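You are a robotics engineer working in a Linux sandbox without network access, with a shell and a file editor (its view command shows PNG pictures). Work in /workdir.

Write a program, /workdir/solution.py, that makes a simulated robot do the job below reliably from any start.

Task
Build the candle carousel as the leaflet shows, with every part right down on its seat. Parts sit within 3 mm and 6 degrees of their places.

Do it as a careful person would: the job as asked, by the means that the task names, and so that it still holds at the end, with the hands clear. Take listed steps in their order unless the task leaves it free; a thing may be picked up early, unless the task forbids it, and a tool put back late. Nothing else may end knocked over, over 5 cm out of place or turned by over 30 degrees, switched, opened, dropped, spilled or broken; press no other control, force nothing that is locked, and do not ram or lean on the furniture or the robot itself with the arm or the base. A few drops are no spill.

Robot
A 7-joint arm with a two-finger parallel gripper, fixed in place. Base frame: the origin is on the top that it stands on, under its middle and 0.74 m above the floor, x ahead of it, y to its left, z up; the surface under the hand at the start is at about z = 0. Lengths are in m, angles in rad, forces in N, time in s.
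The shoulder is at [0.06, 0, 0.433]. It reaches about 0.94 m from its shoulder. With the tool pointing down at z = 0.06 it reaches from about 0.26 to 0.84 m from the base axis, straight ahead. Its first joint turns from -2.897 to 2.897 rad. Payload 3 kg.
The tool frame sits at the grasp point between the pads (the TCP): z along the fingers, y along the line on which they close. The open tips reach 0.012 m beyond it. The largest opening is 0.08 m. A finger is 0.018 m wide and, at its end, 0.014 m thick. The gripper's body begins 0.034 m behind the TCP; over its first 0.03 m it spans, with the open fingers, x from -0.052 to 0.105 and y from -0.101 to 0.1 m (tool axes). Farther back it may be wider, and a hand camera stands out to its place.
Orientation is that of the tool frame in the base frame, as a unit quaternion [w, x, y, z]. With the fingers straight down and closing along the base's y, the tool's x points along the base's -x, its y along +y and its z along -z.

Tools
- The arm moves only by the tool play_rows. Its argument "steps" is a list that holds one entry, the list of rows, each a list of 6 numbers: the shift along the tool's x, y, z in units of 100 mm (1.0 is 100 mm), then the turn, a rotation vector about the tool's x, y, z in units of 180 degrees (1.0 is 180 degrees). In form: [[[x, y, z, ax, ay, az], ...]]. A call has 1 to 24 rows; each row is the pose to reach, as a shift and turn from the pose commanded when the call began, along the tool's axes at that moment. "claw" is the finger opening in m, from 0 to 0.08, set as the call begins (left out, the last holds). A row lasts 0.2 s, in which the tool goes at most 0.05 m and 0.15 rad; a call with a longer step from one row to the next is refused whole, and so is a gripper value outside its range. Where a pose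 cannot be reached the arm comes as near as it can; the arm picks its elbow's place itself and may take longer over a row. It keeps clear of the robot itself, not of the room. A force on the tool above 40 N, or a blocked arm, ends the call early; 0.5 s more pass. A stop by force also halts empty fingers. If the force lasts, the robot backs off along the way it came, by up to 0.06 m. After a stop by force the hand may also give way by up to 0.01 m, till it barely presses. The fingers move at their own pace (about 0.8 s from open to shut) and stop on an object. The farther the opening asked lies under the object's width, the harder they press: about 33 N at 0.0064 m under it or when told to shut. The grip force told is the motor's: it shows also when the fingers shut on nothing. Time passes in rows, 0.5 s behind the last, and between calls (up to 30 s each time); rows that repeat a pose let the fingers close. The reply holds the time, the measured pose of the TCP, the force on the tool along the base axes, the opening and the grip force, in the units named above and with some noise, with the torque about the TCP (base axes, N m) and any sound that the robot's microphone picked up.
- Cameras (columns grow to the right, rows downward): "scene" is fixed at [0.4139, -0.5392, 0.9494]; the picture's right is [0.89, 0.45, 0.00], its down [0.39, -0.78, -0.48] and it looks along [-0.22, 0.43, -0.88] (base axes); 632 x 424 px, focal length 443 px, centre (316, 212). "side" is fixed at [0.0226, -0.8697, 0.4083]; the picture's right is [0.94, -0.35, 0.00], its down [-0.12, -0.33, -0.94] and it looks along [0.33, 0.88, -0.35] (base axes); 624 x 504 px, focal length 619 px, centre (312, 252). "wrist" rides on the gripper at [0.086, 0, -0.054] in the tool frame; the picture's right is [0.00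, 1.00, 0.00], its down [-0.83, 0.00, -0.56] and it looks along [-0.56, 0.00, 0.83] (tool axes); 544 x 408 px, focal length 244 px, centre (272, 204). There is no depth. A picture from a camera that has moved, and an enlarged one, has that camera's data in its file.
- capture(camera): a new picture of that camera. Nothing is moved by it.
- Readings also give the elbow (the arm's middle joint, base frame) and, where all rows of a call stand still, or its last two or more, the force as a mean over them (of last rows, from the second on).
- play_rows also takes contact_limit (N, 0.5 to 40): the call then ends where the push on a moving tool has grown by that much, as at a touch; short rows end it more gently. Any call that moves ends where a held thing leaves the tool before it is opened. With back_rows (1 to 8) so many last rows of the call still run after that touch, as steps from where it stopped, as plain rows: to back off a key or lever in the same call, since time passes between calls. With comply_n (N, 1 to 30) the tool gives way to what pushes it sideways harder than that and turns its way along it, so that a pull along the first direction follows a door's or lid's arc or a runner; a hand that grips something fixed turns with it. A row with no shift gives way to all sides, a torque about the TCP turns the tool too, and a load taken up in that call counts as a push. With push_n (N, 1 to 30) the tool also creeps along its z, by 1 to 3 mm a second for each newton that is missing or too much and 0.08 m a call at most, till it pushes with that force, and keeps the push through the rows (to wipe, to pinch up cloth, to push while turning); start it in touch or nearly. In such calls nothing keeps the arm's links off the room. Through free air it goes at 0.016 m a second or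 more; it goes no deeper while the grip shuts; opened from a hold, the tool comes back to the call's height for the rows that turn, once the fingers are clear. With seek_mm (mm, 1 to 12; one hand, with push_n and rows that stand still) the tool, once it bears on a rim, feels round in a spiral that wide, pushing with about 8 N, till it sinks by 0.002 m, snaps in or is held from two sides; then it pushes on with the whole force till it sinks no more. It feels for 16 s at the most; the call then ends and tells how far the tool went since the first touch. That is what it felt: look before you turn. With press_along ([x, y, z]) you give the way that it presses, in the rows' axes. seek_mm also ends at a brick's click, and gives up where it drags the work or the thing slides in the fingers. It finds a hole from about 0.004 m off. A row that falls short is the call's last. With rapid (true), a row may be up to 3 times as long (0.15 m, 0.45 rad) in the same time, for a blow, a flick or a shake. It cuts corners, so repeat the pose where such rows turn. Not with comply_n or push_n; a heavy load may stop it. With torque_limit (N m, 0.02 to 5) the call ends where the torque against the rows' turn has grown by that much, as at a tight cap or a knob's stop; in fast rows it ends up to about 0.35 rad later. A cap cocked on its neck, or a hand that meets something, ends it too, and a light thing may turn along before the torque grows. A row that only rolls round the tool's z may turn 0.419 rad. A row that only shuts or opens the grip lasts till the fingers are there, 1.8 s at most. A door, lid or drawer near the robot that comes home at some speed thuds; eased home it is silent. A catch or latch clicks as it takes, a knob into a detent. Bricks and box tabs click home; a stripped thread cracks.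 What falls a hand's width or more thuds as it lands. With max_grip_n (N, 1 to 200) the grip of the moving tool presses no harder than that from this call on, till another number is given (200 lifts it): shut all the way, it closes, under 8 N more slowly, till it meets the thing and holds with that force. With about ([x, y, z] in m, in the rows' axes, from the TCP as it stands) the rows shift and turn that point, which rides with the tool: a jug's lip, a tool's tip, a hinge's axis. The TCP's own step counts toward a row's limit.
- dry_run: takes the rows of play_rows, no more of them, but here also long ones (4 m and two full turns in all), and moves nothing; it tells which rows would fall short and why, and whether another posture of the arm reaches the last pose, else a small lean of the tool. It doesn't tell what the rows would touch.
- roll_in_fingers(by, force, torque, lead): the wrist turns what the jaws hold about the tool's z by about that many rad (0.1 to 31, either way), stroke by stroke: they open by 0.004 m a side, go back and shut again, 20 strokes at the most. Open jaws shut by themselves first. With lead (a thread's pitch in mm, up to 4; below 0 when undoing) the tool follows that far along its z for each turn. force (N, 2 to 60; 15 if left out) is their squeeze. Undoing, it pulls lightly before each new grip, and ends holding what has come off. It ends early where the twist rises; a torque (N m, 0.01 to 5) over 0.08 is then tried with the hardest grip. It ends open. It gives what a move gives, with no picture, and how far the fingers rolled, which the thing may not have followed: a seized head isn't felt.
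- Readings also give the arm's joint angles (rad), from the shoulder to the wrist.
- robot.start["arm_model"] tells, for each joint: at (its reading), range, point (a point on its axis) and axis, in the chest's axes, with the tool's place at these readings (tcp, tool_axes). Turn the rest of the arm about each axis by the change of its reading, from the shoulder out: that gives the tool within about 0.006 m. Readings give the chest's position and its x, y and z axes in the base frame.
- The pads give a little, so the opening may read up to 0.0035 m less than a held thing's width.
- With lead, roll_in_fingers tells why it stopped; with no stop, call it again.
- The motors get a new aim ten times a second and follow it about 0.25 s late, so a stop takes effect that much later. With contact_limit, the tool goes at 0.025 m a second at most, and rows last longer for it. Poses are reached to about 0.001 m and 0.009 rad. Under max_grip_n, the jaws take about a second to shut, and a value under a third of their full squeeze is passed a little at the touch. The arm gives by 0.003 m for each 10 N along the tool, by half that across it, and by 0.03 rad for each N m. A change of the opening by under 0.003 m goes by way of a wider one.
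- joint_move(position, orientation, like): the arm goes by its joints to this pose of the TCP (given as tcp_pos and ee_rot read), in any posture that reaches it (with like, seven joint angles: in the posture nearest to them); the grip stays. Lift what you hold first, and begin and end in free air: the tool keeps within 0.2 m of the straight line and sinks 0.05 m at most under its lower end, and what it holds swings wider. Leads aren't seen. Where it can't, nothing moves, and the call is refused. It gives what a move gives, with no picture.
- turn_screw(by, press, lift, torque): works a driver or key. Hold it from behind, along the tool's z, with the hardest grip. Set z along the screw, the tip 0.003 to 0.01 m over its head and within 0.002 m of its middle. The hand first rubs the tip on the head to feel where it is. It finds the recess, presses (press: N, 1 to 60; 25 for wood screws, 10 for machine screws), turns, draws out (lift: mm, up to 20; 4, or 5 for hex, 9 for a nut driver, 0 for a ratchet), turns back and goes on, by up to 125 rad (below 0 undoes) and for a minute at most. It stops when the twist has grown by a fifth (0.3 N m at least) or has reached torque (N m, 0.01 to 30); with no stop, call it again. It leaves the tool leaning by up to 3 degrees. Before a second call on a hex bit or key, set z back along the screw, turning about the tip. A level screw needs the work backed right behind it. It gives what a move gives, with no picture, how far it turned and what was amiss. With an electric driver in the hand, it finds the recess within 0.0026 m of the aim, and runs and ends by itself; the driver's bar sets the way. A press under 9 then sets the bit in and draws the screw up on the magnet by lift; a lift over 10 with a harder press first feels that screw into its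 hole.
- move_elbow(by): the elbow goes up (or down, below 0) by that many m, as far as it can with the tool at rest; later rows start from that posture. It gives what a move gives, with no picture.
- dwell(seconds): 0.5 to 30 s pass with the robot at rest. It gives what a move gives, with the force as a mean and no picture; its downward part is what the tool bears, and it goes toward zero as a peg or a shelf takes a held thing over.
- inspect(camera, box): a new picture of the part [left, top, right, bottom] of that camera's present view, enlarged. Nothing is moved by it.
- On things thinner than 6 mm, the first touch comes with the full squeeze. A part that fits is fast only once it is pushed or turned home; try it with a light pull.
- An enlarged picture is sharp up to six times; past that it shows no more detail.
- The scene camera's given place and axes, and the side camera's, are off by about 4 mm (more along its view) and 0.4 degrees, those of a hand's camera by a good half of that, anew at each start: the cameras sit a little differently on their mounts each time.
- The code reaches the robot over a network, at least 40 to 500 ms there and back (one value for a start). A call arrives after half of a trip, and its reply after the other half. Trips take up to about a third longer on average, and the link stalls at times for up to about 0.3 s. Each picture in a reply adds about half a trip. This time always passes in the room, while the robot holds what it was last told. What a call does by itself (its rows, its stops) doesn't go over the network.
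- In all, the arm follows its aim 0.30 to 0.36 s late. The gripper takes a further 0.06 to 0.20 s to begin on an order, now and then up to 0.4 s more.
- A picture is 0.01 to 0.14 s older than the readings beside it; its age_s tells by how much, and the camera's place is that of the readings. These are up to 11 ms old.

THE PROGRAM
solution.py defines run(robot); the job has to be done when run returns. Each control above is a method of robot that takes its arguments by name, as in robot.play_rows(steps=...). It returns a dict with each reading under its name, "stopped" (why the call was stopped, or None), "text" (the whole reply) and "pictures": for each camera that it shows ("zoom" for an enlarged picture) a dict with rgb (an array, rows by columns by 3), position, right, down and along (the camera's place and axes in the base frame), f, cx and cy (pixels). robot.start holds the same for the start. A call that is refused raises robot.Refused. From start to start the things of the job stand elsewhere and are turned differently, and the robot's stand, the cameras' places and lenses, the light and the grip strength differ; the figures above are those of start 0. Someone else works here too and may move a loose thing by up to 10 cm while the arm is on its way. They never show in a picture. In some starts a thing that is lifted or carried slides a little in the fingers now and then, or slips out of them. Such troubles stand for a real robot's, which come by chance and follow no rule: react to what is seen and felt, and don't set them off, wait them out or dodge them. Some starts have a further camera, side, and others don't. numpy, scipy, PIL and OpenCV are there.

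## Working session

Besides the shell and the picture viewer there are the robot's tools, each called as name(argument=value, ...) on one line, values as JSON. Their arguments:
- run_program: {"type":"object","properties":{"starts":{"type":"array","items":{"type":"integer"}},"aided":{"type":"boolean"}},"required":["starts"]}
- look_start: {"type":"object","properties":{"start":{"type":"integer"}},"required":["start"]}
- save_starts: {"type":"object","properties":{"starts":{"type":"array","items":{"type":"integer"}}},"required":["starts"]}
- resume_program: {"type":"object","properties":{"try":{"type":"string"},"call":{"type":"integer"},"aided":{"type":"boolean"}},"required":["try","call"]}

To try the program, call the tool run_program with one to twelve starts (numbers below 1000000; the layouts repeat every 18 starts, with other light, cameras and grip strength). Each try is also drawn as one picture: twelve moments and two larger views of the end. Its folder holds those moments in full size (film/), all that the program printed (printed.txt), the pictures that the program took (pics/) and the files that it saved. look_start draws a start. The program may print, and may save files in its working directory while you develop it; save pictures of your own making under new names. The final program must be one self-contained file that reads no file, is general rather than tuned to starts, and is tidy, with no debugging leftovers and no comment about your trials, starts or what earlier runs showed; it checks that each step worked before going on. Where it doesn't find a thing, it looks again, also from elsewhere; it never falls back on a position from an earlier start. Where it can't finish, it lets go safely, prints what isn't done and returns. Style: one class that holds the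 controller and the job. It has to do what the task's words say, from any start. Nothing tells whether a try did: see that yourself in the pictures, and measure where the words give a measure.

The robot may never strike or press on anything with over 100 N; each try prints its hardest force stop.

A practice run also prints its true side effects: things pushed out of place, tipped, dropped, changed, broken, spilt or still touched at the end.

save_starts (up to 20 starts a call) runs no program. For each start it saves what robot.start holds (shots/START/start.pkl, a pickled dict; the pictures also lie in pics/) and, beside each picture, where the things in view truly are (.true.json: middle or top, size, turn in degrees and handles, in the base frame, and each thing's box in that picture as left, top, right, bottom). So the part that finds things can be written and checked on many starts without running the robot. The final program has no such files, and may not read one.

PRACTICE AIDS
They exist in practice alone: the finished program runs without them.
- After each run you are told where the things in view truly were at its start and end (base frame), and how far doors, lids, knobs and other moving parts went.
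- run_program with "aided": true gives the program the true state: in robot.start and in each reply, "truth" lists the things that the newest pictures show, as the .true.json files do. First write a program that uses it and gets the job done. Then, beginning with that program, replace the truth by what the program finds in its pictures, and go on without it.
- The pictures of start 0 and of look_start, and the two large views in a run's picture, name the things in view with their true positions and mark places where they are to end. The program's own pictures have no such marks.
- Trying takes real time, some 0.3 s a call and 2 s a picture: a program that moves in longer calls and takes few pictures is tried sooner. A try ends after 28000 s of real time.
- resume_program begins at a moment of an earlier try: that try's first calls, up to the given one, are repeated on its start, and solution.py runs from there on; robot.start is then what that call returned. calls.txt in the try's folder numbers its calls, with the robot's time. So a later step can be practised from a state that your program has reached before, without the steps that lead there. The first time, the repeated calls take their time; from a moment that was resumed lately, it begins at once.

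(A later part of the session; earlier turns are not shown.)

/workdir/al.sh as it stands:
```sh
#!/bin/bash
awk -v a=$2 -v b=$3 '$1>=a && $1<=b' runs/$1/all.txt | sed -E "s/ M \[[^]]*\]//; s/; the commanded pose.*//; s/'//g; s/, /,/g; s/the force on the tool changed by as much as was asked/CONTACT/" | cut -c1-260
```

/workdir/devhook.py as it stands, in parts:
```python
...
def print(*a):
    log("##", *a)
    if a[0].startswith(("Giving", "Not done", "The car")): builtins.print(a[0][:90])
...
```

```bash
cd /workdir && grep -n "REACH fan" -A22 runs/020_start44_x/log.txt 2>/dev/null; grep "REACH fan" -A22 runs/020_start44/log.txt | cut -c1-170; for s in 36 40 53 44; do echo == $s; grep -E "see turntable" runs/020_start$s/log.txt | awk '{print $1,$NF}' | head -14 | tr '\n' ';'; done; echo; ./al.sh 020_start37 34 70
```

```text
461 t=887 REACH fan wheel at (357.8 -140.3 0.4) cost 0.0 lean 20 yaw 161 out(0.0 0.0 58.0) q[-0.3  0.3 -0.1  2.7 -0.   0.5 -0.1]
   466 see fan wheel  1.00/1629 d(0.2 0.4 0.9) z1.3 doubt(0.1 0.1 0.2) 
   468 see fan wheel  0.99/717 d(0.0 0.0 -0.3) z1.0 doubt(0.1 0.1 0.2) 
   474 hold 0.97/1294 d(-0.7 1.4 -0.4) rot(0.6 -0.8 -2.9) doubt(0.2 0.1 0.2) 
   474 see base  0.90/240 d(0.1 0.1 1.2) z2.1 doubt(0.1 0.1 0.3) err(0.4 0.8 1.6) dyaw 0.2
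   474 see turntable  0.96/55 d(0.5 -0.5 -0.8) z26.9 doubt(0.4 0.7 0.7) err(-0.2 0.8 1.4) dyaw 0.4
474 PLACE fan wheel gap 22.9 holdy 0.4 cost 0.1 lean 20 yaw -143 out(0.0 0.0 55.0) q[ 0.6 -0.2 -0.1  2.7 -0.1  1.  -0.1]
   478 hold 0.98/1294 d(-0.0 0.0 0.0) rot(0.0 -0.4 -0.7) doubt(0.2 0.1 0.1) 
   478 see base  0.97/281 d(-0.1 -0.1 0.1) z2.2 doubt(0.1 0.1 0.2) err(0.2 0.6 1.7) dyaw 0.3
   478 see turntable HID 1.00/28 d(-1.3 0.0 0.1) z27.1 doubt(0.7 0.7 0.7) err(-0.5 0.7 1.5) dyaw 0.5
##    short 0.3 [0.7, -0.1, 1.2]
   483 see turntable  0.95/2402 d(-0.6 0.7 0.7) z27.7 doubt(0.2 0.1 0.2) err(0.1 1.1 2.2) dyaw -71.6
   483 see fan wheel  0.97/1594 d(0.1 -0.1 -0.0) z172.7 doubt(0.1 0.1 0.2) 
   491 see base  0.87/1178 d(-0.0 0.3 -0.8) z1.4 doubt(0.1 0.1 0.1) err(0.2 0.9 0.9) dyaw 0.0
   491 see fan wheel  0.94/3469 d(-0.1 -0.6 0.2) z172.1 doubt(0.1 0.1 0.2) 
   491 see turntable  0.92/5036 d(0.4 -0.4 0.3) z27.2 doubt(0.1 0.1 0.1) err(0.2 0.9 1.7) dyaw -71.9
   491 see top cross  0.81/118 d(-0.1 -0.0 -0.5) z139.7 doubt(0.1 0.1 0.2) 
   491 see gnome FAIL 0.13/60 d(-0.3 -0.9 0.8) z44.4 doubt(0.6 0.4 0.6) err(37.0 14.0 1.7)
## Trying again: the gnome is not seen on its seat.
   501 see gnome FAIL 0.07/43 d(-0.1 -0.8 0.7) z44.3 doubt(0.6 0.9 0.7) err(37.0 14.0 1.7)
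   501 guesses gnome views [495, 497, 499, 501] 1s []
   523 guesses gnome views [495, 497, 499, 501] 4s []
## Trying again: the gnome is nowhere to be seen.
== 36
31 0.5;71 0.7;74 0.0;87 0.1;101 -1.1;105 -1.9;110 0.1;124 -0.3;127 -0.3;133 0.4;440 1.1;452 0.7;455 1.0;460 35.5;== 40
31 0.7;48 0.2;50 -0.7;63 -0.0;76 0.4;80 0.6;85 0.7;100 0.8;103 0.7;109 0.5;426 0.7;439 0.4;443 0.7;448 36.2;== 53
31 0.6;48 0.2;50 0.3;75 0.4;77 0.4;91 0.3;105 -0.9;109 -1.5;114 -0.3;129 -0.3;133 -0.7;138 -0.4;448 -1.3;460 -1.4;== 44
32 0.3;84 -0.1;87 -0.5;103 -0.3;116 0.5;119 -1.1;124 -0.3;138 0.1;141 -0.4;146 0.3;461 0.2;474 0.4;478 0.5;483 -71.6;
34 play_rows {claw: 0.08,rows: 1,last: [-0.0,0.0,0.0,0.0,-0.0,0.0]} -> t 73.2 [0.2955,0.0646,0.13] F [-0.4,0.3,0.2] gap 0.0799 0.1 q [0.579,0.288,-0.093,2.738,-0.517,0.833,-0.124] | None []
35 joint_move [-0.35,0.33,0.2,2.86,-2.36,0.25,-0.11] -> t 76.9 [0.2781,0.011,0.1007] F [-0.1,-0.2,-0.1] gap 0.0799 0.1 q [-0.34,0.33,0.19,2.855,-2.367,0.244,-0.089] | None []
38 play_rows {contact_limit: 5,rows: 7,last: [-0.088,0.01,0.591,-0.001,-0.0,-0.003]} -> t 81.9 [0.2779,0.009,0.0417] F [-0.1,0.8,-1.1] gap 0.0799 0.1 q [-0.38,0.592,0.229,2.744,-2.496,0.4,0.007] | None []
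39 play_rows {contact_limit: 5,rows: 2,last: [-0.011,-0.011,0.009,0.002,-0.001,0.002]} -> t 83.2 [0.2784,0.0112,0.0393] F [0.4,-0.3,-0.6] gap 0.0799 0.1 q [-0.389,0.604,0.234,2.737,-2.503,0.396,0.017] | None []
41 play_rows {claw: 0.064,rows: 1,last: [0.0,-0.0,-0.0,-0.0,0.0,-0.0]} -> t 85.2 [0.2787,0.0108,0.0394] F [0.0,-0.4,1.1] gap 0.0746 41.0 q [-0.393,0.604,0.236,2.737,-2.51,0.396,0.021] | None []
42 play_rows {rows: 24,last: [0.903,-0.646,0.156,-0.042,0.0,0.243]} -> t 88.1 [0.3197,0.0015,0.0391] F [0.2,-0.2,0.8] gap 0.0746 40.7 q [-0.398,0.611,0.208,2.648,-2.3,0.326,0.045] | stopped in row 11: the force on the tool passed its limit at 40 N (the reading
43 play_rows {claw: 0.08,rows: 1,last: [0.0,-0.0,0.0,0.0,0.0,0.0]} -> t 89.4 [0.3192,0.002,0.0391] F [0.7,1.1,0.6] gap 0.0798 0.0 q [-0.4,0.611,0.211,2.649,-2.304,0.326,0.049] | None []
44 play_rows {rows: 9,last: [0.106,-0.007,-0.591,0.0,0.0,0.0]} -> t 92.1 [0.3198,0.0019,0.099] F [0.8,-0.3,-1.1] gap 0.0798 0.0 q [-0.332,0.36,0.134,2.773,-2.1,0.199,-0.145] | None []
46 play_rows {claw: 0.08,rows: 1,last: [0.0,-0.0,0.0,0.0,-0.0,0.0]} -> t 94.0 [0.3199,0.0017,0.0989] F [-0.2,0.1,-1.2] gap 0.0798 0.0 q [-0.333,0.361,0.134,2.773,-2.1,0.199,-0.145] | None []
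47 play_rows {claw: 0.08,rows: 1,last: [0.0,-0.0,0.0,0.0,0.0,0.0]} -> t 95.8 [0.3199,0.0017,0.0989] F [-0.2,0.0,0.1] gap 0.0798 0.0 q [-0.333,0.361,0.134,2.773,-2.1,0.199,-0.145] | None []
48 joint_move [0.33,0.32,-0.26,2.83,1.24,0.43,-0.06] -> t 101.4 [0.3195,0.0005,0.1013] F [-1.0,0.2,0.3] gap 0.0798 0.0 q [0.311,0.316,-0.241,2.829,1.236,0.419,-0.052] | None []
51 play_rows {contact_limit: 5,rows: 7,last: [-0.207,0.013,0.561,0.0,0.002,-0.0]} -> t 106.3 [0.3207,0.0011,0.0423] F [-0.3,0.3,-0.1] gap 0.0798 0.1 q [0.237,0.571,-0.15,2.677,1.499,0.419,-0.311] | None []
52 play_rows {contact_limit: 5,rows: 2,last: [-0.004,-0.012,0.011,0.001,-0.002,0.0]} -> t 107.6 [0.3206,0.0015,0.0416] F [-0.3,-0.1,-0.6] gap 0.0798 0.1 q [0.243,0.574,-0.145,2.676,1.515,0.405,-0.316] | None []
54 play_rows {claw: 0.064,rows: 1,last: [0.0,0.0,0.0,-0.0,-0.0,-0.0]} -> t 109.6 [0.3194,0.0012,0.0415] F [-0.3,-0.2,-0.3] gap 0.0747 40.7 q [0.241,0.574,-0.143,2.677,1.522,0.405,-0.323] | None []
55 play_rows {rows: 24,last: [-0.422,0.535,-0.154,-0.056,0.0,0.153]} -> t 114.8 [0.3757,-0.0129,0.0398] F [0.1,-0.7,0.4] gap 0.0747 41.3 q [0.182,0.597,-0.161,2.571,1.599,0.436,-0.037] | stopped in row 22: the force on the tool passed its limit at 40 N (the re
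56 play_rows {claw: 0.08,rows: 1,last: [0.0,0.0,0.0,0.0,-0.0,-0.0]} -> t 116.1 [0.3759,-0.0129,0.0396] F [-0.2,0.2,-0.2] gap 0.0799 0.0 q [0.18,0.599,-0.161,2.569,1.609,0.436,-0.049] | None []
57 play_rows {rows: 9,last: [0.204,-0.002,-0.566,-0.0,0.0,0.0]} -> t 118.8 [0.3755,-0.0137,0.1002] F [1.1,0.8,0.1] gap 0.0799 0.0 q [0.216,0.363,-0.213,2.709,1.37,0.431,0.18] | None []
59 play_rows {claw: 0.08,rows: 1,last: [-0.0,0.0,0.0,0.0,0.0,-0.0]} -> t 120.6 [0.3754,-0.0138,0.1] F [0.0,0.5,-0.3] gap 0.0799 0.0 q [0.216,0.363,-0.213,2.709,1.37,0.431,0.18] | None []
60 play_rows {claw: 0.08,rows: 1,last: [-0.0,-0.0,0.0,-0.0,0.0,0.0]} -> t 122.4 [0.3754,-0.0138,0.1] F [0.1,0.4,0.1] gap 0.0799 0.1 q [0.216,0.363,-0.213,2.709,1.37,0.431,0.18] | None []
61 joint_move [-0.28,0.33,0.09,2.77,-0.32,0.4,0.04] -> t 125.8 [0.3441,-0.0487,0.1014] F [0.0,-0.9,0.0] gap 0.0799 0.0 q [-0.283,0.325,0.084,2.775,-0.314,0.394,0.037] | None []
64 play_rows {contact_limit: 5,rows: 7,last: [-0.206,-0.004,0.556,0.002,0.002,-0.001]} -> t 130.6 [0.3436,-0.0503,0.0429] F [0.1,0.4,-0.2] gap 0.0799 0.0 q [-0.197,0.555,-0.014,2.686,-0.401,0.255,0.113] | None []
65 play_rows {contact_limit: 5,rows: 2,last: [-0.015,0.008,0.005,-0.0,0.0,0.001]} -> t 131.9 [0.3461,-0.0492,0.0419] F [0.8,0.2,0.2] gap 0.0799 0.0 q [-0.195,0.56,-0.01,2.679,-0.398,0.258,0.115] | None []
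67 play_rows {claw: 0.064,rows: 1,last: [0.0,-0.0,0.0,0.0,0.0,0.0]} -> t 133.9 [0.3461,-0.0495,0.0419] F [0.5,-3.2,6.1] gap 0.0743 40.9 q [-0.194,0.56,-0.012,2.679,-0.394,0.257,0.122] | None []
68 play_rows {rows: 24,last: [-0.072,0.011,-0.026,-0.013,0.0,0.036]} -> t 139.7 [0.3539,-0.0477,0.0415] F [-0.5,-1.5,0.6] gap 0.0743 41.5 q [-0.234,0.565,0.028,2.66,-0.321,0.278,0.159] | None []
69 play_rows {claw: 0.08,rows: 1,last: [0.0,0.0,0.0,0.0,0.0,-0.0]} -> t 141.0 [0.3541,-0.0478,0.0414] F [0.3,0.0,0.1] gap 0.0799 0.0 q [-0.248,0.567,0.038,2.656,-0.312,0.281,0.152] | None []
70 play_rows {rows: 9,last: [0.211,-0.004,-0.563,0.0,-0.0,0.0]} -> t 143.7 [0.3535,-0.0486,0.1021] F [-0.6,-0.3,-0.4] gap 0.0799 0.1 q [-0.316,0.337,0.119,2.744,-0.239,0.426,0.087] | None []
```

```bash
cd /workdir && sed -n 1,60p runs/020_start37/log.txt | cut -c1-170; cat show.py
```

```text
   32 see base  0.69/3387 d(-0.5 2.4 -1.9) z-1.9 doubt(0.0 0.0 0.1) err(-0.8 0.5 -2.4) dyaw 0.2
camera (0.3 0.8 -1.0) (6.0 0.7 1.2)
   32 see base  0.91/1787 d(-0.1 0.1 -0.2) z0.1 doubt(0.1 0.1 0.1) err(-1.4 1.0 -0.4) dyaw -0.1
   32 see rack  0.89/4912 d(-3.0 -2.1 -0.4) z-0.4 doubt(0.1 0.1 0.1) 
   32 see fan wheel  0.99/4346 d(1.4 2.6 -0.9) z-0.9 doubt(0.1 0.1 0.2) 
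   32 see turntable  0.87/927 d(-2.7 1.1 -0.0) z-0.0 doubt(0.1 0.1 0.3) err(-1.3 0.9 -0.5) dyaw -0.4
   32 see top cross  0.95/1126 d(-1.6 -0.7 0.5) z0.5 doubt(0.1 0.1 0.3) 
   32 see gnome  0.98/367 d(-1.9 2.7 -0.9) z-0.9 doubt(0.1 0.1 0.3) err(-0.9 1.7 -0.8)
   32 see fir tree  0.99/415 d(-0.6 2.0 -0.2) z-0.2 doubt(0.2 0.2 0.3) err(-0.6 0.9 -0.2)
   32 see candle cup  0.88/118 d(3.4 4.4 0.1) z0.1 doubt(0.3 0.6 0.8) err(-1.6 0.4 0.1)
   32 see candle cup  0.88/416 d(0.5 3.2 -0.3) z-0.3 doubt(0.1 0.1 0.3) err(-1.5 0.2 -0.3)
   32 see candle cup  0.90/226 d(1.2 3.8 0.1) z0.1 doubt(0.2 0.3 0.5) err(-1.8 0.8 0.1)
   32 see candle cup  0.86/250 d(0.6 3.6 0.2) z0.2 doubt(0.2 0.2 0.5) err(-1.4 0.6 0.2)
## site [ 0.353 -0.013  0.   ] 0.7411275077870095 1.3286571508220861 2
33 t=71 REACH base at (252.6 -13.0 0.1) cost 0.9 lean 10 yaw -48 out(0.0 0.0 60.0) q[-0.4  0.3  0.2  2.9 -2.4  0.2 -0.1]
   37 see base  0.91/1090 d(0.2 -0.0 -0.0) z0.0 doubt(0.1 0.0 0.1) err(-1.2 1.0 -0.5) dyaw 0.1
   40 see base  0.93/516 d(0.0 -0.0 -0.1) z-0.0 doubt(0.1 0.1 0.1) err(-1.2 1.0 -0.5) dyaw 0.0
   !! 42 play_rows stopped in row 11: the force on the tool passed its limit at 40 N (the readings are from after the stop); the commanded pose is now the measured one []
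   45 see base  0.91/502 d(-0.4 0.3 0.9) z0.3 doubt(0.1 0.1 0.1) err(-0.8 1.0 -0.2) dyaw -0.2
46 t=94 REACH base at (288.3 -14.1 0.3) cost 0.5 lean 20 yaw 117 out(0.0 0.0 60.0) q[ 0.3  0.3 -0.3  2.8  1.2  0.4 -0.1]
   50 see base  0.93/1034 d(-0.1 0.1 -0.3) z-0.0 doubt(0.0 0.1 0.1) err(-0.8 1.0 -0.5) dyaw -0.3
   53 see base  0.93/503 d(0.1 -0.3 -0.1) z-0.2 doubt(0.1 0.1 0.1) err(-0.7 0.7 -0.7) dyaw -0.2
   !! 55 play_rows stopped in row 22: the force on the tool passed its limit at 40 N (the readings are from after the stop); the commanded pose is now the measured one []
   58 see base  0.91/464 d(-0.0 -0.2 2.0) z0.3 doubt(0.1 0.1 0.1) err(-1.1 1.0 -0.2) dyaw -0.5
59 t=121 REACH base at (340.8 -14.9 0.3) cost 0.2 lean 20 yaw -176 out(0.0 0.0 60.0) q[-0.3  0.3  0.1  2.8 -0.3  0.4  0. ]
   63 see base  0.97/1038 d(0.1 -0.4 0.1) z0.3 doubt(0.0 0.0 0.1) err(-0.9 0.8 -0.2) dyaw -0.5
   66 see base  0.95/503 d(0.0 0.1 -0.0) z0.3 doubt(0.1 0.1 0.1) err(-1.0 0.9 -0.2) dyaw -0.5
   71 see base  0.96/463 d(-0.0 0.7 0.5) z0.2 doubt(0.1 0.1 0.1) err(-0.2 0.5 -0.3) dyaw -0.3
71 t=144 REACH turntable at (161.4 -229.3 -0.0) cost 0.0 lean 40 yaw 154 out(0.0 0.0 58.0) q[-0.9  0.  -0.1  2.8 -0.4  1.  -0.2]
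   76 see turntable FAIL 0.02/379 d(-0.0 -3.3 0.3) z0.3 doubt(2.1 0.7 1.0) err(-9.3 -93.1 -0.5) dyaw 9.6
## Trying again: the turntable is not seen at its place.
   86 guesses turntable views [80, 82, 84, 86] 1s ['(169.9 -135.2 87.8) 0', '(174.0 -138.8 86.4) 6', '(134.3 -113.4 29.8) 83']
   94 guesses turntable views [88, 90, 92, 94] 1s ['(169.9 -135.2 87.8) 0', '(171.4 -133.9 92.9) 2', '(171.0 -163.8 87.8) 0']
   94 EVENT recognise turntable True 0.94/976 z88 tilt 0 err(-1.4 1.1 -0.2) dyaw 0.2
94 t=190 REACH turntable at (169.6 -134.9 0.3) cost 0.3 lean 70 yaw 174 out(37.0 -3.7 32.9) q[-0.4  0.4 -0.1  2.6 -0.3  1.4 -0.1]
   98 see turntable  0.90/262 d(-0.2 -0.4 -0.7) z-0.5 doubt(0.1 0.0 0.3) err(-1.4 0.8 -1.0) dyaw -1.6
   100 see turntable  0.94/94 d(0.4 0.1 0.4) z-0.1 doubt(0.2 0.1 0.6) err(-1.1 0.9 -0.6) dyaw -0.2
   107 hold 0.95/63 d(0.2 0.9 0.3) rot(0.5 -0.3 -0.1) doubt(0.2 0.0 0.6) err(-1.1 0.3 -0.4) dyaw -0.2
   107 see base  1.00/148 d(-1.2 -0.9 -0.1) z0.1 doubt(0.3 0.2 0.4) err(-1.5 -0.4 -0.4) dyaw -0.7
107 PLACE turntable gap 4.0 holdy 0.4 cost 0.0 lean 70 yaw -169 out(0.0 0.0 64.0) q[ 0.1  0.4 -0.1  2.2 -0.1  1.7 -0.1]
   111 hold 0.94/62 d(0.2 0.0 0.3) rot(-0.1 -0.7 0.0) doubt(0.2 0.0 0.6) err(-1.1 0.1 -0.1) dyaw -0.7
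   111 see base  0.99/235 d(1.2 0.5 1.0) z1.0 doubt(0.2 0.2 0.3) err(-0.3 0.1 0.5) dyaw -0.3
##    short -0.6 [-0.7, 0.7, 1.1]
   116 see base  0.99/315 d(-1.1 0.1 -1.5) z-0.5 doubt(0.1 0.0 0.2) err(-1.4 0.3 -1.0) dyaw -0.1
   116 see turntable  0.99/204 d(0.0 0.1 0.1) z24.6 doubt(0.1 0.0 0.4) err(-1.4 0.5 -0.9) dyaw -0.1
116 t=225 REACH gnome at (190.1 354.7 -0.9) cost 0.0 lean 62 yaw -45 out(0.0 0.0 58.0) q[ 1.7  0.7 -0.1  2.2 -0.7  1.2 -0.2]
   121 see gnome  0.97/530 d(0.2 -0.6 2.2) z1.3 doubt(0.0 0.0 0.3) err(-0.7 1.1 1.4)
   124 see gnome  1.00/216 d(-0.3 -0.3 -0.5) z0.8 doubt(0.1 0.1 0.4) err(-1.0 0.8 0.9)
   131 hold 0.97/265 d(-0.2 -0.9 1.2) rot(-8.0 11.0 0.0) doubt(0.0 0.0 0.2) err(-0.4 0.6 1.7) tilt 1
   131 see base  0.95/476 d(1.4 0.1 0.7) z0.3 doubt(0.1 0.1 0.2) err(-0.1 0.3 -0.2) dyaw -0.2
   131 see turntable  0.97/183 d(-0.2 -0.1 -0.6) z24.8 doubt(0.2 0.3 0.3) err(-0.3 -0.0 -0.7) dyaw -0.3
131 PLACE gnome gap 17.0 holdy 1.3 cost 0.3 lean 62 yaw -77 out(-5.6 24.3 52.4) q[ 0.7  0.4 -0.1  2.7 -1.1  1.1 -0. ]
   135 hold 1.00/262 d(-0.1 -0.1 0.3) rot(-3.8 1.5 -0.1) doubt(0.0 0.0 0.2) err(-0.6 0.2 2.1)
   135 see base  0.97/649 d(0.0 0.1 0.0) z0.3 doubt(0.1 0.1 0.1) err(-0.1 0.5 -0.2) dyaw -0.3
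   135 see turntable  0.98/234 d(0.1 0.0 0.0) z24.8 doubt(0.1 0.2 0.2) err(-0.6 0.6 -0.7) dyaw -0.9
##    short 1.6 [-0.8, 0.8, 1.2]
   141 see turntable  0.94/594 d(0.6 -0.4 1.0) z25.8 doubt(0.1 0.1 0.2) err(-1.2 0.5 0.3) dyaw 0.2
   141 see gnome  0.96/359 d(-0.0 0.1 1.2) z43.7 doubt(0.0 0.1 0.3) err(-1.0 0.2 1.8)
141 t=265 REACH fir tree at (480.4 322.0 -0.2) cost 0.0 lean 20 yaw -120 out(0.0 0.0 58.0) q[ 0.7  0.7 -0.   2.  -0.1  0.8 -0.3]
   146 see fir tree  1.00/266 d(-0.4 -0.1 0.2) z-0.0 doubt(0.1 0.2 0.4) err(-1.0 0.8 -0.0)
from dev import *
import sys
ims=[];run=None
for a in sys.argv[1:]:
    if a[0]=='s': run=a[1:]; continue
    if '-' in a: lo,hi=map(int,a.split('-')); ns=[n for n in Ns(run) if lo<=n<=hi]
    else: ns=[int(a)]
    ims+=[draw(L(run,n)) for n in ns]
grid(ims,min(len(ims),3 if len(ims)<=6 else 4),'v/a.png',None if len(ims)<=6 else (440,330))
```

```bash
cd /workdir && grep -l "passed its limit" runs/*/log.txt; grep -h "'rows': 24" runs/0{18,19,20}_*/all.txt | grep "gap 0.07" | sed -E "s/'//g; s/, /,/g; s/ q \[.*\] \|/ |/" | cut -c1-210 | head -50; cat dev.py | head -30; ls runs/020_start37 | grep -v "^v0\|^state"; sed -n 40,44p runs/020_start37/calls.txt | cut -c1-400
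```

```text
runs/014_start0/log.txt
runs/015_start1/log.txt
runs/020_start37/log.txt
75 play_rows {rows: 24,last: [0.236,0.892,0.086,0.087,-0.001,-0.233]} -> t 138.5 [0.3585,0.0205,0.0402] F [-0.3,-0.1,-0.1] M [0.18,-0.05,-0.01] gap 0.0746 41.1 | None []
40 play_rows {rows: 24,last: [0.732,-0.349,0.131,0.04,-0.0,-0.227]} -> t 85.9 [0.3662,0.0835,0.0409] F [0.4,-0.2,0.8] M [0.14,-0.04,0.0] gap 0.0749 32.9 | None []
81 play_rows {rows: 24,last: [-0.753,1.027,-0.277,-0.073,-0.001,0.197]} -> t 123.5 [0.3925,0.1335,0.04] F [-1.2,-1.9,0.4] M [0.01,0.16,-0.12] gap 0.0745 39.2 | None []
69 play_rows {rows: 24,last: [-0.033,-0.009,-0.012,-0.019,-0.001,0.052]} -> t 149.0 [0.3375,0.1264,0.044] F [-1.0,1.0,0.1] M [-0.11,-0.06,-0.04] gap 0.0739 20.3 | None []
81 play_rows {rows: 24,last: [-0.018,0.007,-0.006,-0.016,-0.0,0.045]} -> t 171.4 [0.3382,0.1278,0.043] F [-1.6,3.1,3.7] M [0.02,0.0,0.19] gap 0.0745 19.8 | None []
93 play_rows {rows: 24,last: [-0.011,-0.006,-0.004,-0.011,0.0,0.029]} -> t 193.9 [0.3376,0.1276,0.0429] F [0.2,0.5,1.0] M [-0.02,0.02,0.23] gap 0.0745 19.6 | None []
61 play_rows {rows: 24,last: [1.074,-0.95,0.393,-0.043,-0.0,0.118]} -> t 109.9 [0.4408,0.07,0.0423] F [0.8,0.1,1.2] M [0.08,-0.13,-0.02] gap 0.0749 22.8 | None []
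62 play_rows {rows: 24,last: [0.323,-0.455,0.059,0.044,-0.0,-0.245]} -> t 102.1 [0.352,0.1124,0.0412] F [-0.1,-1.2,-1.0] M [0.17,0.03,-0.01] gap 0.0748 38.3 | None []
40 play_rows {rows: 24,last: [-0.239,-0.258,-0.042,-0.01,0.0,0.053]} -> t 78.9 [0.375,0.1515,0.0412] F [0.0,-0.8,-1.0] M [-0.18,-0.11,0.01] gap 0.0748 30.9 | None []
78 play_rows {rows: 24,last: [-0.708,-0.217,-0.255,0.081,-0.001,-0.225]} -> t 157.5 [0.339,0.0253,0.0404] F [0.1,0.9,-0.3] M [-0.09,0.0,-0.01] gap 0.0746 32.2 | None []
61 play_rows {rows: 24,last: [-0.685,1.073,-0.256,-0.026,-0.0,0.07]} -> t 112.8 [0.4015,0.1449,0.0407] F [0.3,0.9,0.0] M [0.09,-0.12,-0.05] gap 0.0749 41.8 | None []
41 play_rows {rows: 24,last: [-0.125,0.134,-0.024,-0.004,0.0,0.021]} -> t 78.1 [0.2688,0.2759,0.0417] F [2.6,-2.6,1.4] M [-0.35,-0.27,-0.02] gap 0.0744 31.1 | None []
41 play_rows {rows: 24,last: [-0.739,0.513,-0.134,-0.039,-0.0,0.216]} -> t 81.9 [0.3704,0.0847,0.0413] F [-0.1,-0.8,-1.3] M [0.03,-0.2,-0.03] gap 0.0748 24.1 | None []
64 play_rows {rows: 24,last: [0.035,0.218,0.014,0.07,0.001,-0.191]} -> t 138.6 [0.3685,0.083,0.0426] F [0.2,0.9,-0.4] M [0.2,-0.05,-0.01] gap 0.0746 33.1 | None []
106 play_rows {rows: 24,last: [-0.466,1.442,-0.274,-0.107,-0.0,0.181]} -> t 179.1 [0.3941,0.1343,0.0427] F [-0.7,0.2,0.2] M [0.05,-0.21,-0.01] gap 0.0746 38.9 | None []
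55 play_rows {rows: 24,last: [-0.028,-0.008,-0.011,-0.023,-0.0,0.06]} -> t 115.2 [0.3383,0.129,0.0428] F [-0.9,0.2,0.1] M [-0.23,-0.06,0.02] gap 0.0735 19.0 | None []
68 play_rows {rows: 24,last: [-0.024,-0.024,-0.009,-0.021,0.0,0.057]} -> t 139.2 [0.3387,0.1282,0.0423] F [0.1,3.1,-0.3] M [0.1,0.06,-0.02] gap 0.0741 20.0 | None []
80 play_rows {rows: 24,last: [-0.008,-0.008,-0.003,-0.014,0.0,0.038]} -> t 161.6 [0.3378,0.1273,0.0433] F [-0.6,1.9,0.4] M [-0.01,-0.05,0.21] gap 0.0745 19.8 | None []
60 play_rows {rows: 24,last: [0.321,-0.463,0.061,0.045,-0.001,-0.245]} -> t 102.9 [0.352,0.1129,0.042] F [0.0,0.8,-0.2] M [0.2,0.01,0.01] gap 0.0742 38.5 | None []
41 play_rows {rows: 24,last: [0.317,-0.469,0.055,0.043,0.001,-0.239]} -> t 77.3 [0.3555,0.1035,0.0409] F [0.5,-0.1,0.5] M [0.17,0.0,0.01] gap 0.0746 30.4 | None []
105 play_rows {rows: 24,last: [-0.39,-1.219,-0.153,-0.07,-0.001,0.187]} -> t 180.8 [0.331,0.1719,0.0428] F [-0.9,-0.5,-0.5] M [0.21,0.08,0.0] gap 0.0747 30.1 | None []
60 play_rows {rows: 24,last: [-0.177,-0.786,-0.064,0.064,-0.0,-0.171]} -> t 116.5 [0.3838,-0.0688,0.0423] F [-0.4,0.2,-0.7] M [-0.07,-0.15,0.02] gap 0.0747 33.3 | None []
61 play_rows {rows: 24,last: [-0.398,-0.621,-0.231,-0.125,0.001,0.213]} -> t 109.9 [0.3561,0.0443,0.0434] F [0.5,0.3,-0.3] M [-0.17,-0.01,0.03] gap 0.0747 38.9 | None []
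41 play_rows {rows: 24,last: [-0.287,0.122,-0.108,-0.042,0.001,0.114]} -> t 75.1 [0.3182,0.195,0.043] F [0.1,0.4,0.1] M [-0.17,-0.08,0.03] gap 0.0746 42.2 | None []
64 play_rows {rows: 24,last: [0.127,-0.382,0.024,0.033,-0.0,-0.177]} -> t 118.8 [0.3563,0.1045,0.0409] F [-2.8,-0.4,3.2] M [-0.3,0.04,0.13] gap 0.0747 23.9 | None []
42 play_rows {rows: 24,last: [0.903,-0.646,0.156,-0.042,0.0,0.243]} -> t 88.1 [0.3197,0.0015,0.0391] F [0.2,-0.2,0.8] M [0.14,0.0,0.11] gap 0.0746 40.7 | stopped in row 11: the force on the tool passed its limi
55 play_rows {rows: 24,last: [-0.422,0.535,-0.154,-0.056,0.0,0.153]} -> t 114.8 [0.3757,-0.0129,0.0398] F [0.1,-0.7,0.4] M [0.02,-0.03,0.01] gap 0.0747 41.3 | stopped in row 22: the force on the tool passed its
68 play_rows {rows: 24,last: [-0.072,0.011,-0.026,-0.013,0.0,0.036]} -> t 139.7 [0.3539,-0.0477,0.0415] F [-0.5,-1.5,0.6] M [-0.53,0.05,0.0] gap 0.0743 41.5 | None []
40 play_rows {rows: 24,last: [-0.872,0.345,-0.32,-0.084,0.001,0.229]} -> t 77.3 [0.3791,0.0689,0.0416] F [-0.8,-0.7,0.2] M [0.03,-0.22,-0.03] gap 0.0753 29.4 | None []
78 play_rows {rows: 24,last: [-1.246,-1.049,-0.721,-0.036,0.0,0.061]} -> t 131.4 [0.4374,0.1028,0.0431] F [-3.6,-0.2,0.2] M [-0.18,-0.15,-0.03] gap 0.0744 29.0 | None []
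41 play_rows {rows: 24,last: [-0.9,0.289,-0.338,-0.08,-0.0,0.213]} -> t 79.5 [0.3741,0.1182,0.0422] F [-0.6,0.0,0.2] M [0.02,-0.14,0.02] gap 0.0744 38.6 | None []
60 play_rows {rows: 24,last: [1.066,-0.953,0.391,-0.043,0.001,0.118]} -> t 103.0 [0.441,0.0679,0.0412] F [-0.4,-0.3,0.4] M [0.09,-0.15,0.03] gap 0.0748 39.1 | None []
59 play_rows {rows: 24,last: [-0.452,-0.356,-0.168,-0.081,0.001,0.215]} -> t 105.0 [0.356,0.0647,0.0415] F [-0.3,-0.2,-1.6] M [-0.17,-0.04,-0.02] gap 0.0748 20.6 | None []
42 play_rows {rows: 24,last: [0.326,-0.462,0.056,0.042,0.001,-0.241]} -> t 78.2 [0.3555,0.1048,0.0429] F [0.7,0.3,-0.3] M [0.17,0.0,-0.01] gap 0.0743 28.5 | None []
77 play_rows {rows: 24,last: [-0.385,-1.212,-0.159,-0.069,-0.002,0.186]} -> t 164.9 [0.3293,0.174,0.0438] F [-1.0,0.0,-0.7] M [0.17,0.04,-0.06] gap 0.0745 31.2 | None []
41 play_rows {rows: 24,last: [-0.048,0.004,-0.009,0.008,-0.0,-0.045]} -> t 71.8 [0.2824,0.4207,0.0421] F [-0.1,-0.1,-5.5] M [0.15,-0.12,0.01] gap 0.0748 37.8 | None []
from vw import *; from data import *
import glob,time
for f in sorted(glob.glob('src/[a-y]_*.py')): exec(compile(open(f).read(),f,'exec'))
np.set_printoptions(precision=4,suppress=True,linewidth=200)
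if 'MOUNT' not in globals(): MOUNT=pose([0.0857,0,-0.0554],Rotation.from_matrix(np.array([[0,1,0],[-.8269,0,-.5623],[-.5623,0,.8269]]).T).as_matrix())
def sviews(i):
    pics,tr=survey(i); vs=[make_view(p) for p in pics]; t=table_tint(vs)
    for v in vs: v.gap=0.08; v.tool=v.told@np.linalg.inv(MOUNT); name_colours(v,t)
    return vs,tr
PAL=np.array([(120,160,120),(255,255,255),(110,110,120),(90,40,20),(240,200,140),(220,110,0),(255,255,0),(255,0,0),(0,120,0),(0,0,255),(0,0,0)],np.uint8)
def T_of(o):
    q=o['ee_rot']; return pose(o['tcp_pos'],Rotation.from_quat([q[1],q[2],q[3],q[0]]).as_matrix())
def V(run,n,tint=None):
    o=pickle.load(open(f'runs/{run}/{n}.pkl','rb')); v=make_view(list(o['pictures'].values())[0]); v.tool=v.told@np.linalg.inv(MOUNT); v.gap=o['reading']['finger_gap']; v.name=n; v.truth=o.get('truth',[])
    if tint is not None: name_colours(v,tint)
    return v
def overlay(v,what,place,others=(),reach=0.0006,gain=1.3):
    im=np.clip(v.rgb*gain,0,255).astype(np.uint8)
    for t in trace([v],what,place,others,reach):
        for a in project(v,apply(place,t.points))[0]: im[int(round(a[1])),int(round(a[0]))]=(255,255,255)
        miss=misfit(t,place,[place])[0]
        for a,m,w in zip(t.edges,miss,t.trust):
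            if abs(m)>2.5*t.noise or w<0.1: cv2.circle(im,(int(round(a[0])),int(round(a[1]))),1,(255,0,255) if w>=0.1 else (0,255,255),-1)
    return im
KINDS = {k.name: k for k in (BASE, RACK, TURNTABLE, FAN, CROSS, GNOME, TREE, CUP, LEAFLET, PILLAR, CANDLE)}
def R(x):
    x=str(x); return x if '/' in x else sorted(glob.glob(f'runs/*_start{x}'))[-1]
def L(run,n):
    v=Record(**pickle.load(open(f'{R(run)}/v{n:04d}.pkl','rb'))); v.rgb=v.rgb.astype(np.float32)
    if v.tint is None: v.tint=pickle.load(open(sorted(glob.glob(f'{R(run)}/v*.pkl'))[-1],'rb'))['tint']
all.txt
calls.txt
film
film.png
log.txt
pics
printed.txt
solution.py
40 83.5 s capture
41 85.2 s play_rows
42 88.1 s play_rows
43 89.4 s play_rows
44 92.1 s play_rows
```

View /workdir/runs/020_start37/film.png

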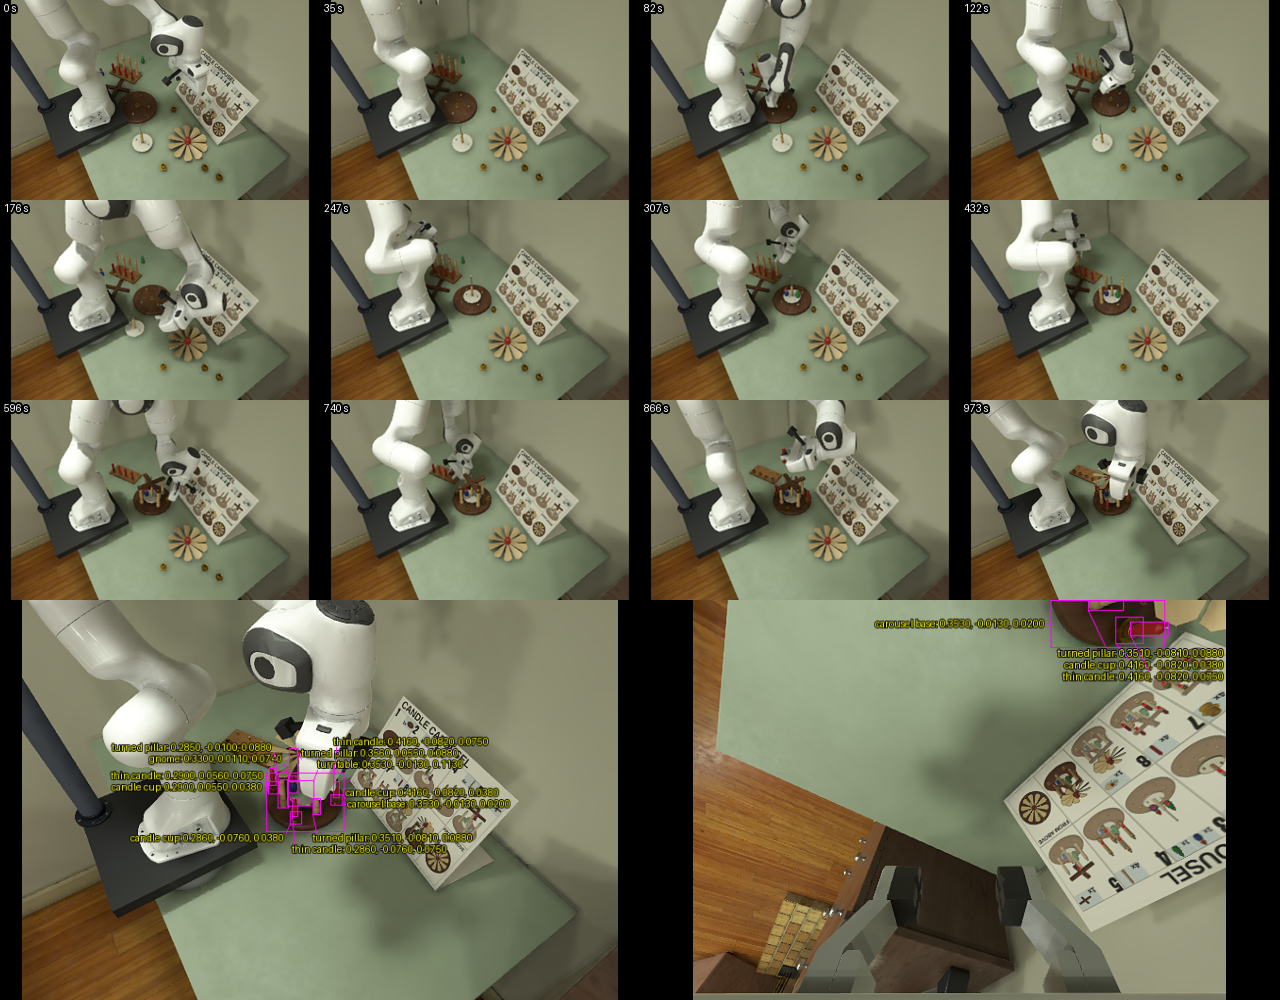

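```bash
cd /workdir && cat src/f_find.py; cat > t_yaw.py <<'EOF'
import glob,pickle,numpy as np
for d in sorted(glob.glob('runs/019_*')+glob.glob('runs/020_*')):
    ys=[]
    for f in sorted(glob.glob(d+'/v*.pkl'))[::3]:
        t={x['name']:x for x in pickle.load(open(f,'rb'))['truth']}
        if 'turntable' in t and abs(t['turntable']['centre'][2]-0.113)<0.002:
            y=round(t['turntable']['yaw'])
            if not ys or abs(ys[-1][1]-y)>1: ys.append((f[-8:-4],y))
    print(d,ys)
EOF
python t_yaw.py; df -h . | tail -1; du -sh runs
```

```text
# ---------------------------------------------------------------- finding things by colour

def plane_grid(low, high, step, height=0.0):
    x, y = np.meshgrid(np.arange(low[0], high[0], step), np.arange(low[1], high[1], step), indexing="ij")
    return np.stack([x, y, np.full(x.shape, height)], -1)


def table_extent(views):
    """The low and the high corner of the table top."""
    grid = plane_grid((-0.4, -1.2), (1.1, 1.2), 0.005)
    green = cv2.morphologyEx((share_showing(views, grid, TABLE)[0] > 0.6).astype(np.uint8),
                             cv2.MORPH_OPEN, np.ones((9, 9), np.uint8))
    x, y = grid[green.sum(1) > 40, 0, 0], grid[0, green.sum(0) > 30, 1]
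    return np.array([[x.min(), y.min()], [x.max(), y.max()]])


def likeness(views, probes, places):
    """How well the colours in the views agree with the probes at each of the places."""
    share, seen = share_showing(views, apply(places, probes[:, :3]), probes[:, 3].astype(int))
    return np.where(seen > 0, share, 0.3) @ probes[:, 4]


def moved(places, moves):
    """Places shifted on the table and turned about the upright, by rows of (x, y, angle)."""
    return pose(places[..., :3, 3] + moves * [1, 1, 0], about(2, moves[..., 2]) @ places[..., :3, :3])


def climb(views, what, place, turning, step=0.008):
    """The likeliest place near the given one, and its likeness."""
    moves = np.array(block((0, -1, 1), (0, -1, 1), (0, -1, 1) if turning else (0,))) / [1, 1, what.hull.radius]
    for _ in range(30):
        tries = moved(place, moves * step)
        scores = likeness(views, what.probes, tries)
        place = tries[scores.argmax()]
        step /= 1 if scores.argmax() else 2
        if step < 0.0009:
            break
    return Record(score=scores.max(), pose=place)


def middle_of(what, places):
    return apply(places, what.hull.middle[None])[..., 0, :]


def search(views, what, area, allowed, count=1, rest=np.eye(4)):
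    """The likeliest places of a kind of thing that rests in the given way, best first."""
    step = np.clip(what.hull.radius / 10, 0.004, 0.012)
    mark = apply(rest, what.mark[None])[0]
    grid = plane_grid(*area, step, mark[2])
    share = share_showing(views, grid, what.bodies[0].colour)[0]
    if what.period:
        share = cv2.morphologyEx(share, cv2.MORPH_CLOSE, np.ones((5, 5), np.uint8))
    seeds = grid[share > 0.35] * [1, 1, 0]
    seeds = seeds[allowed(seeds)]
    period = what.period if rest[2, 2] > 0.999 else 2 * np.pi
    yaws = np.arange(0, period + 1e-6, min(0.3, 1.6 * step / what.hull.radius))
    places = (pose(seeds[:, None], about(2, yaws)) @ shifted(rest, -mark * [1, 1, 0])).reshape(-1, 4, 4)
    if len(places) > 800:
        places = places[np.argsort(-likeness(views, what.probes[::3], places))[:800]]
    scores = likeness(views, what.probes, places)
    found = []
    while len(found) < count + 2 and scores.max(initial=0) > 0.15:
        best = places[scores.argmax()]
        scores[norm(middle_of(what, places) - middle_of(what, best)) < 0.024] = 0
        new = climb(views, what, best, period > 0, step)
        fresh = all(norm(middle_of(what, new.pose) - middle_of(what, f.pose)) > 0.02 for f in found)
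        if fresh and allowed(apply(new.pose, what.mark[None]))[0]:
            found.append(new)
    return sorted(found, key=lambda f: -f.score)


def without_known(view, things, what):
    """A copy of a view that tells nothing where known things might be taken for a thing of this kind."""
    view, colours = changed(view, past_hand=view.past_hand.copy()), [b.colour for b in what.bodies if b.weight]
    for thing in things:
        for part in thing.kind.bodies:
            if part.colour in colours or thing.kind is LEAFLET:
                ahead = [s for s in part.solids if project(view, apply(thing.pose, s.corners))[1].min() > 0.01]
                blank_out(view, ahead, thing.pose)
    return view


def skin_probes(what, count=50):
    """Points inside the bodies of a kind, and points just outside them."""
    low, high = what.hull.corners.min(0) - 0.008, what.hull.corners.max(0) + 0.008
    points, rows = np.random.default_rng(0).uniform(low, high, (20000, 3)), []
    bodies = [b for b in what.bodies if b.weight >= 1]
    for b in bodies:
        depth, weight = outside_by(points, b.solids), b.weight / sum(other.weight for other in bodies)
        rows += [probe_rows(points[depth < 0][:count], b.colour, weight),
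                 probe_rows(points[abs(depth - 0.005) < 0.003][:count], b.colour, -0.6 * weight)]
    return np.vstack(rows)


def agreement(views, points, colours):
    """How well several views agree that the points have the colours."""
    share, seen = share_showing(views, points, colours)
    return ((share * seen + 0.2) / (seen + 0.5)) ** 2


def search_fallen(views, what, area, count):
    """The likeliest places of a kind of thing that may lie in any way, also on other things, best first."""
    random, step = np.random.default_rng(0), np.clip(what.hull.radius / 10, 0.004, 0.012)
    layers = [plane_grid(*area, step, k * step).reshape(-1, 3) for k in range(1, 21)]
    sure = np.concatenate([agreement(views, layer, what.bodies[0].colour) for layer in layers])
    seeds = np.vstack(layers)[sure >= 0.7 * sure.max()]
    yaw, tilt, spin = random.uniform(0, 1, (3, 120))
    axes = about(2, 2 * np.pi * yaw) @ about(1, np.pi * tilt ** 1.3) @ about(2, 2 * np.pi * spin)
    tries, skin = pose(random.choice(seeds, (120, 40)), axes[:, None]) @ pose(-what.mark), skin_probes(what)
    for spread in np.geomspace(1.5 * step, 0.0005, 20):
        scores = agreement(views, apply(tries, skin[:, :3]), skin[:, 3].astype(int)) @ skin[:, 4]
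        rank = np.argsort(-scores.max(1))[:max(len(scores) * 7 // 8, 30)]
        places, scores = tries[rank, scores[rank].argmax(1)], scores[rank].max(1)
        moves = np.vstack([np.zeros(6), random.normal(0, spread, (15, 6)) / np.repeat([2, what.hull.radius], 3)])
        tries = places[:, None] @ pose(what.hull.middle) @ twist(moves) @ pose(-what.hull.middle)
    found = []
    for place, score in zip(places, scores):
        if all(apart(place, f.pose) > 0.015 or place[:3, 2] @ f.pose[:3, 2] < 0.95 for f in found):
            found.append(Record(score=score, pose=place))
    return found[:count]
runs/019_start10 [('0085', -103), ('0141', -105), ('0155', -109), ('0162', -105), ('0168', -107), ('0180', -111), ('0185', -114), ('0192', -116), ('0199', -112), ('0206', -114)]
runs/019_start11 [('0106', 41)]
runs/019_start12 [('0083', -8), ('0105', -10)]
runs/019_start13 [('0065', -111), ('0088', -109)]
runs/019_start14 [('0063', -41)]
runs/019_start2 [('0089', 38), ('0136', 40)]
runs/019_start3 [('0128', -33), ('0175', -35)]
runs/019_start4 [('0103', -38), ('0126', -36)]
runs/019_start6 [('0085', 44)]
runs/019_start7 [('0065', -50), ('0109', -46)]
runs/019_start8 [('0131', -32), ('0178', -34)]
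runs/019_start9 [('0083', -59), ('0133', -57)]
runs/020_start15 [('0086', -43)]
runs/020_start16 [('0065', -16)]
runs/020_start36 [('0086', -48), ('0109', -50)]
runs/020_start37 [('0116', -47), ('0163', -45)]
runs/020_start38 [('0062', -44)]
runs/020_start39 [('0106', -10)]
runs/020_start40 [('0063', -36)]
runs/020_start41 [('0083', 69)]
runs/020_start42 [('0085', 41), ('0110', 44)]
runs/020_start43 [('0067', -50), ('0113', -53)]
runs/020_start44 [('0106', -31), ('0150', -35)]
runs/020_start53 [('0095', -88), ('0142', -90)]
/dev/vda        252G   10G   72G  13% /
8.6G	runs
```

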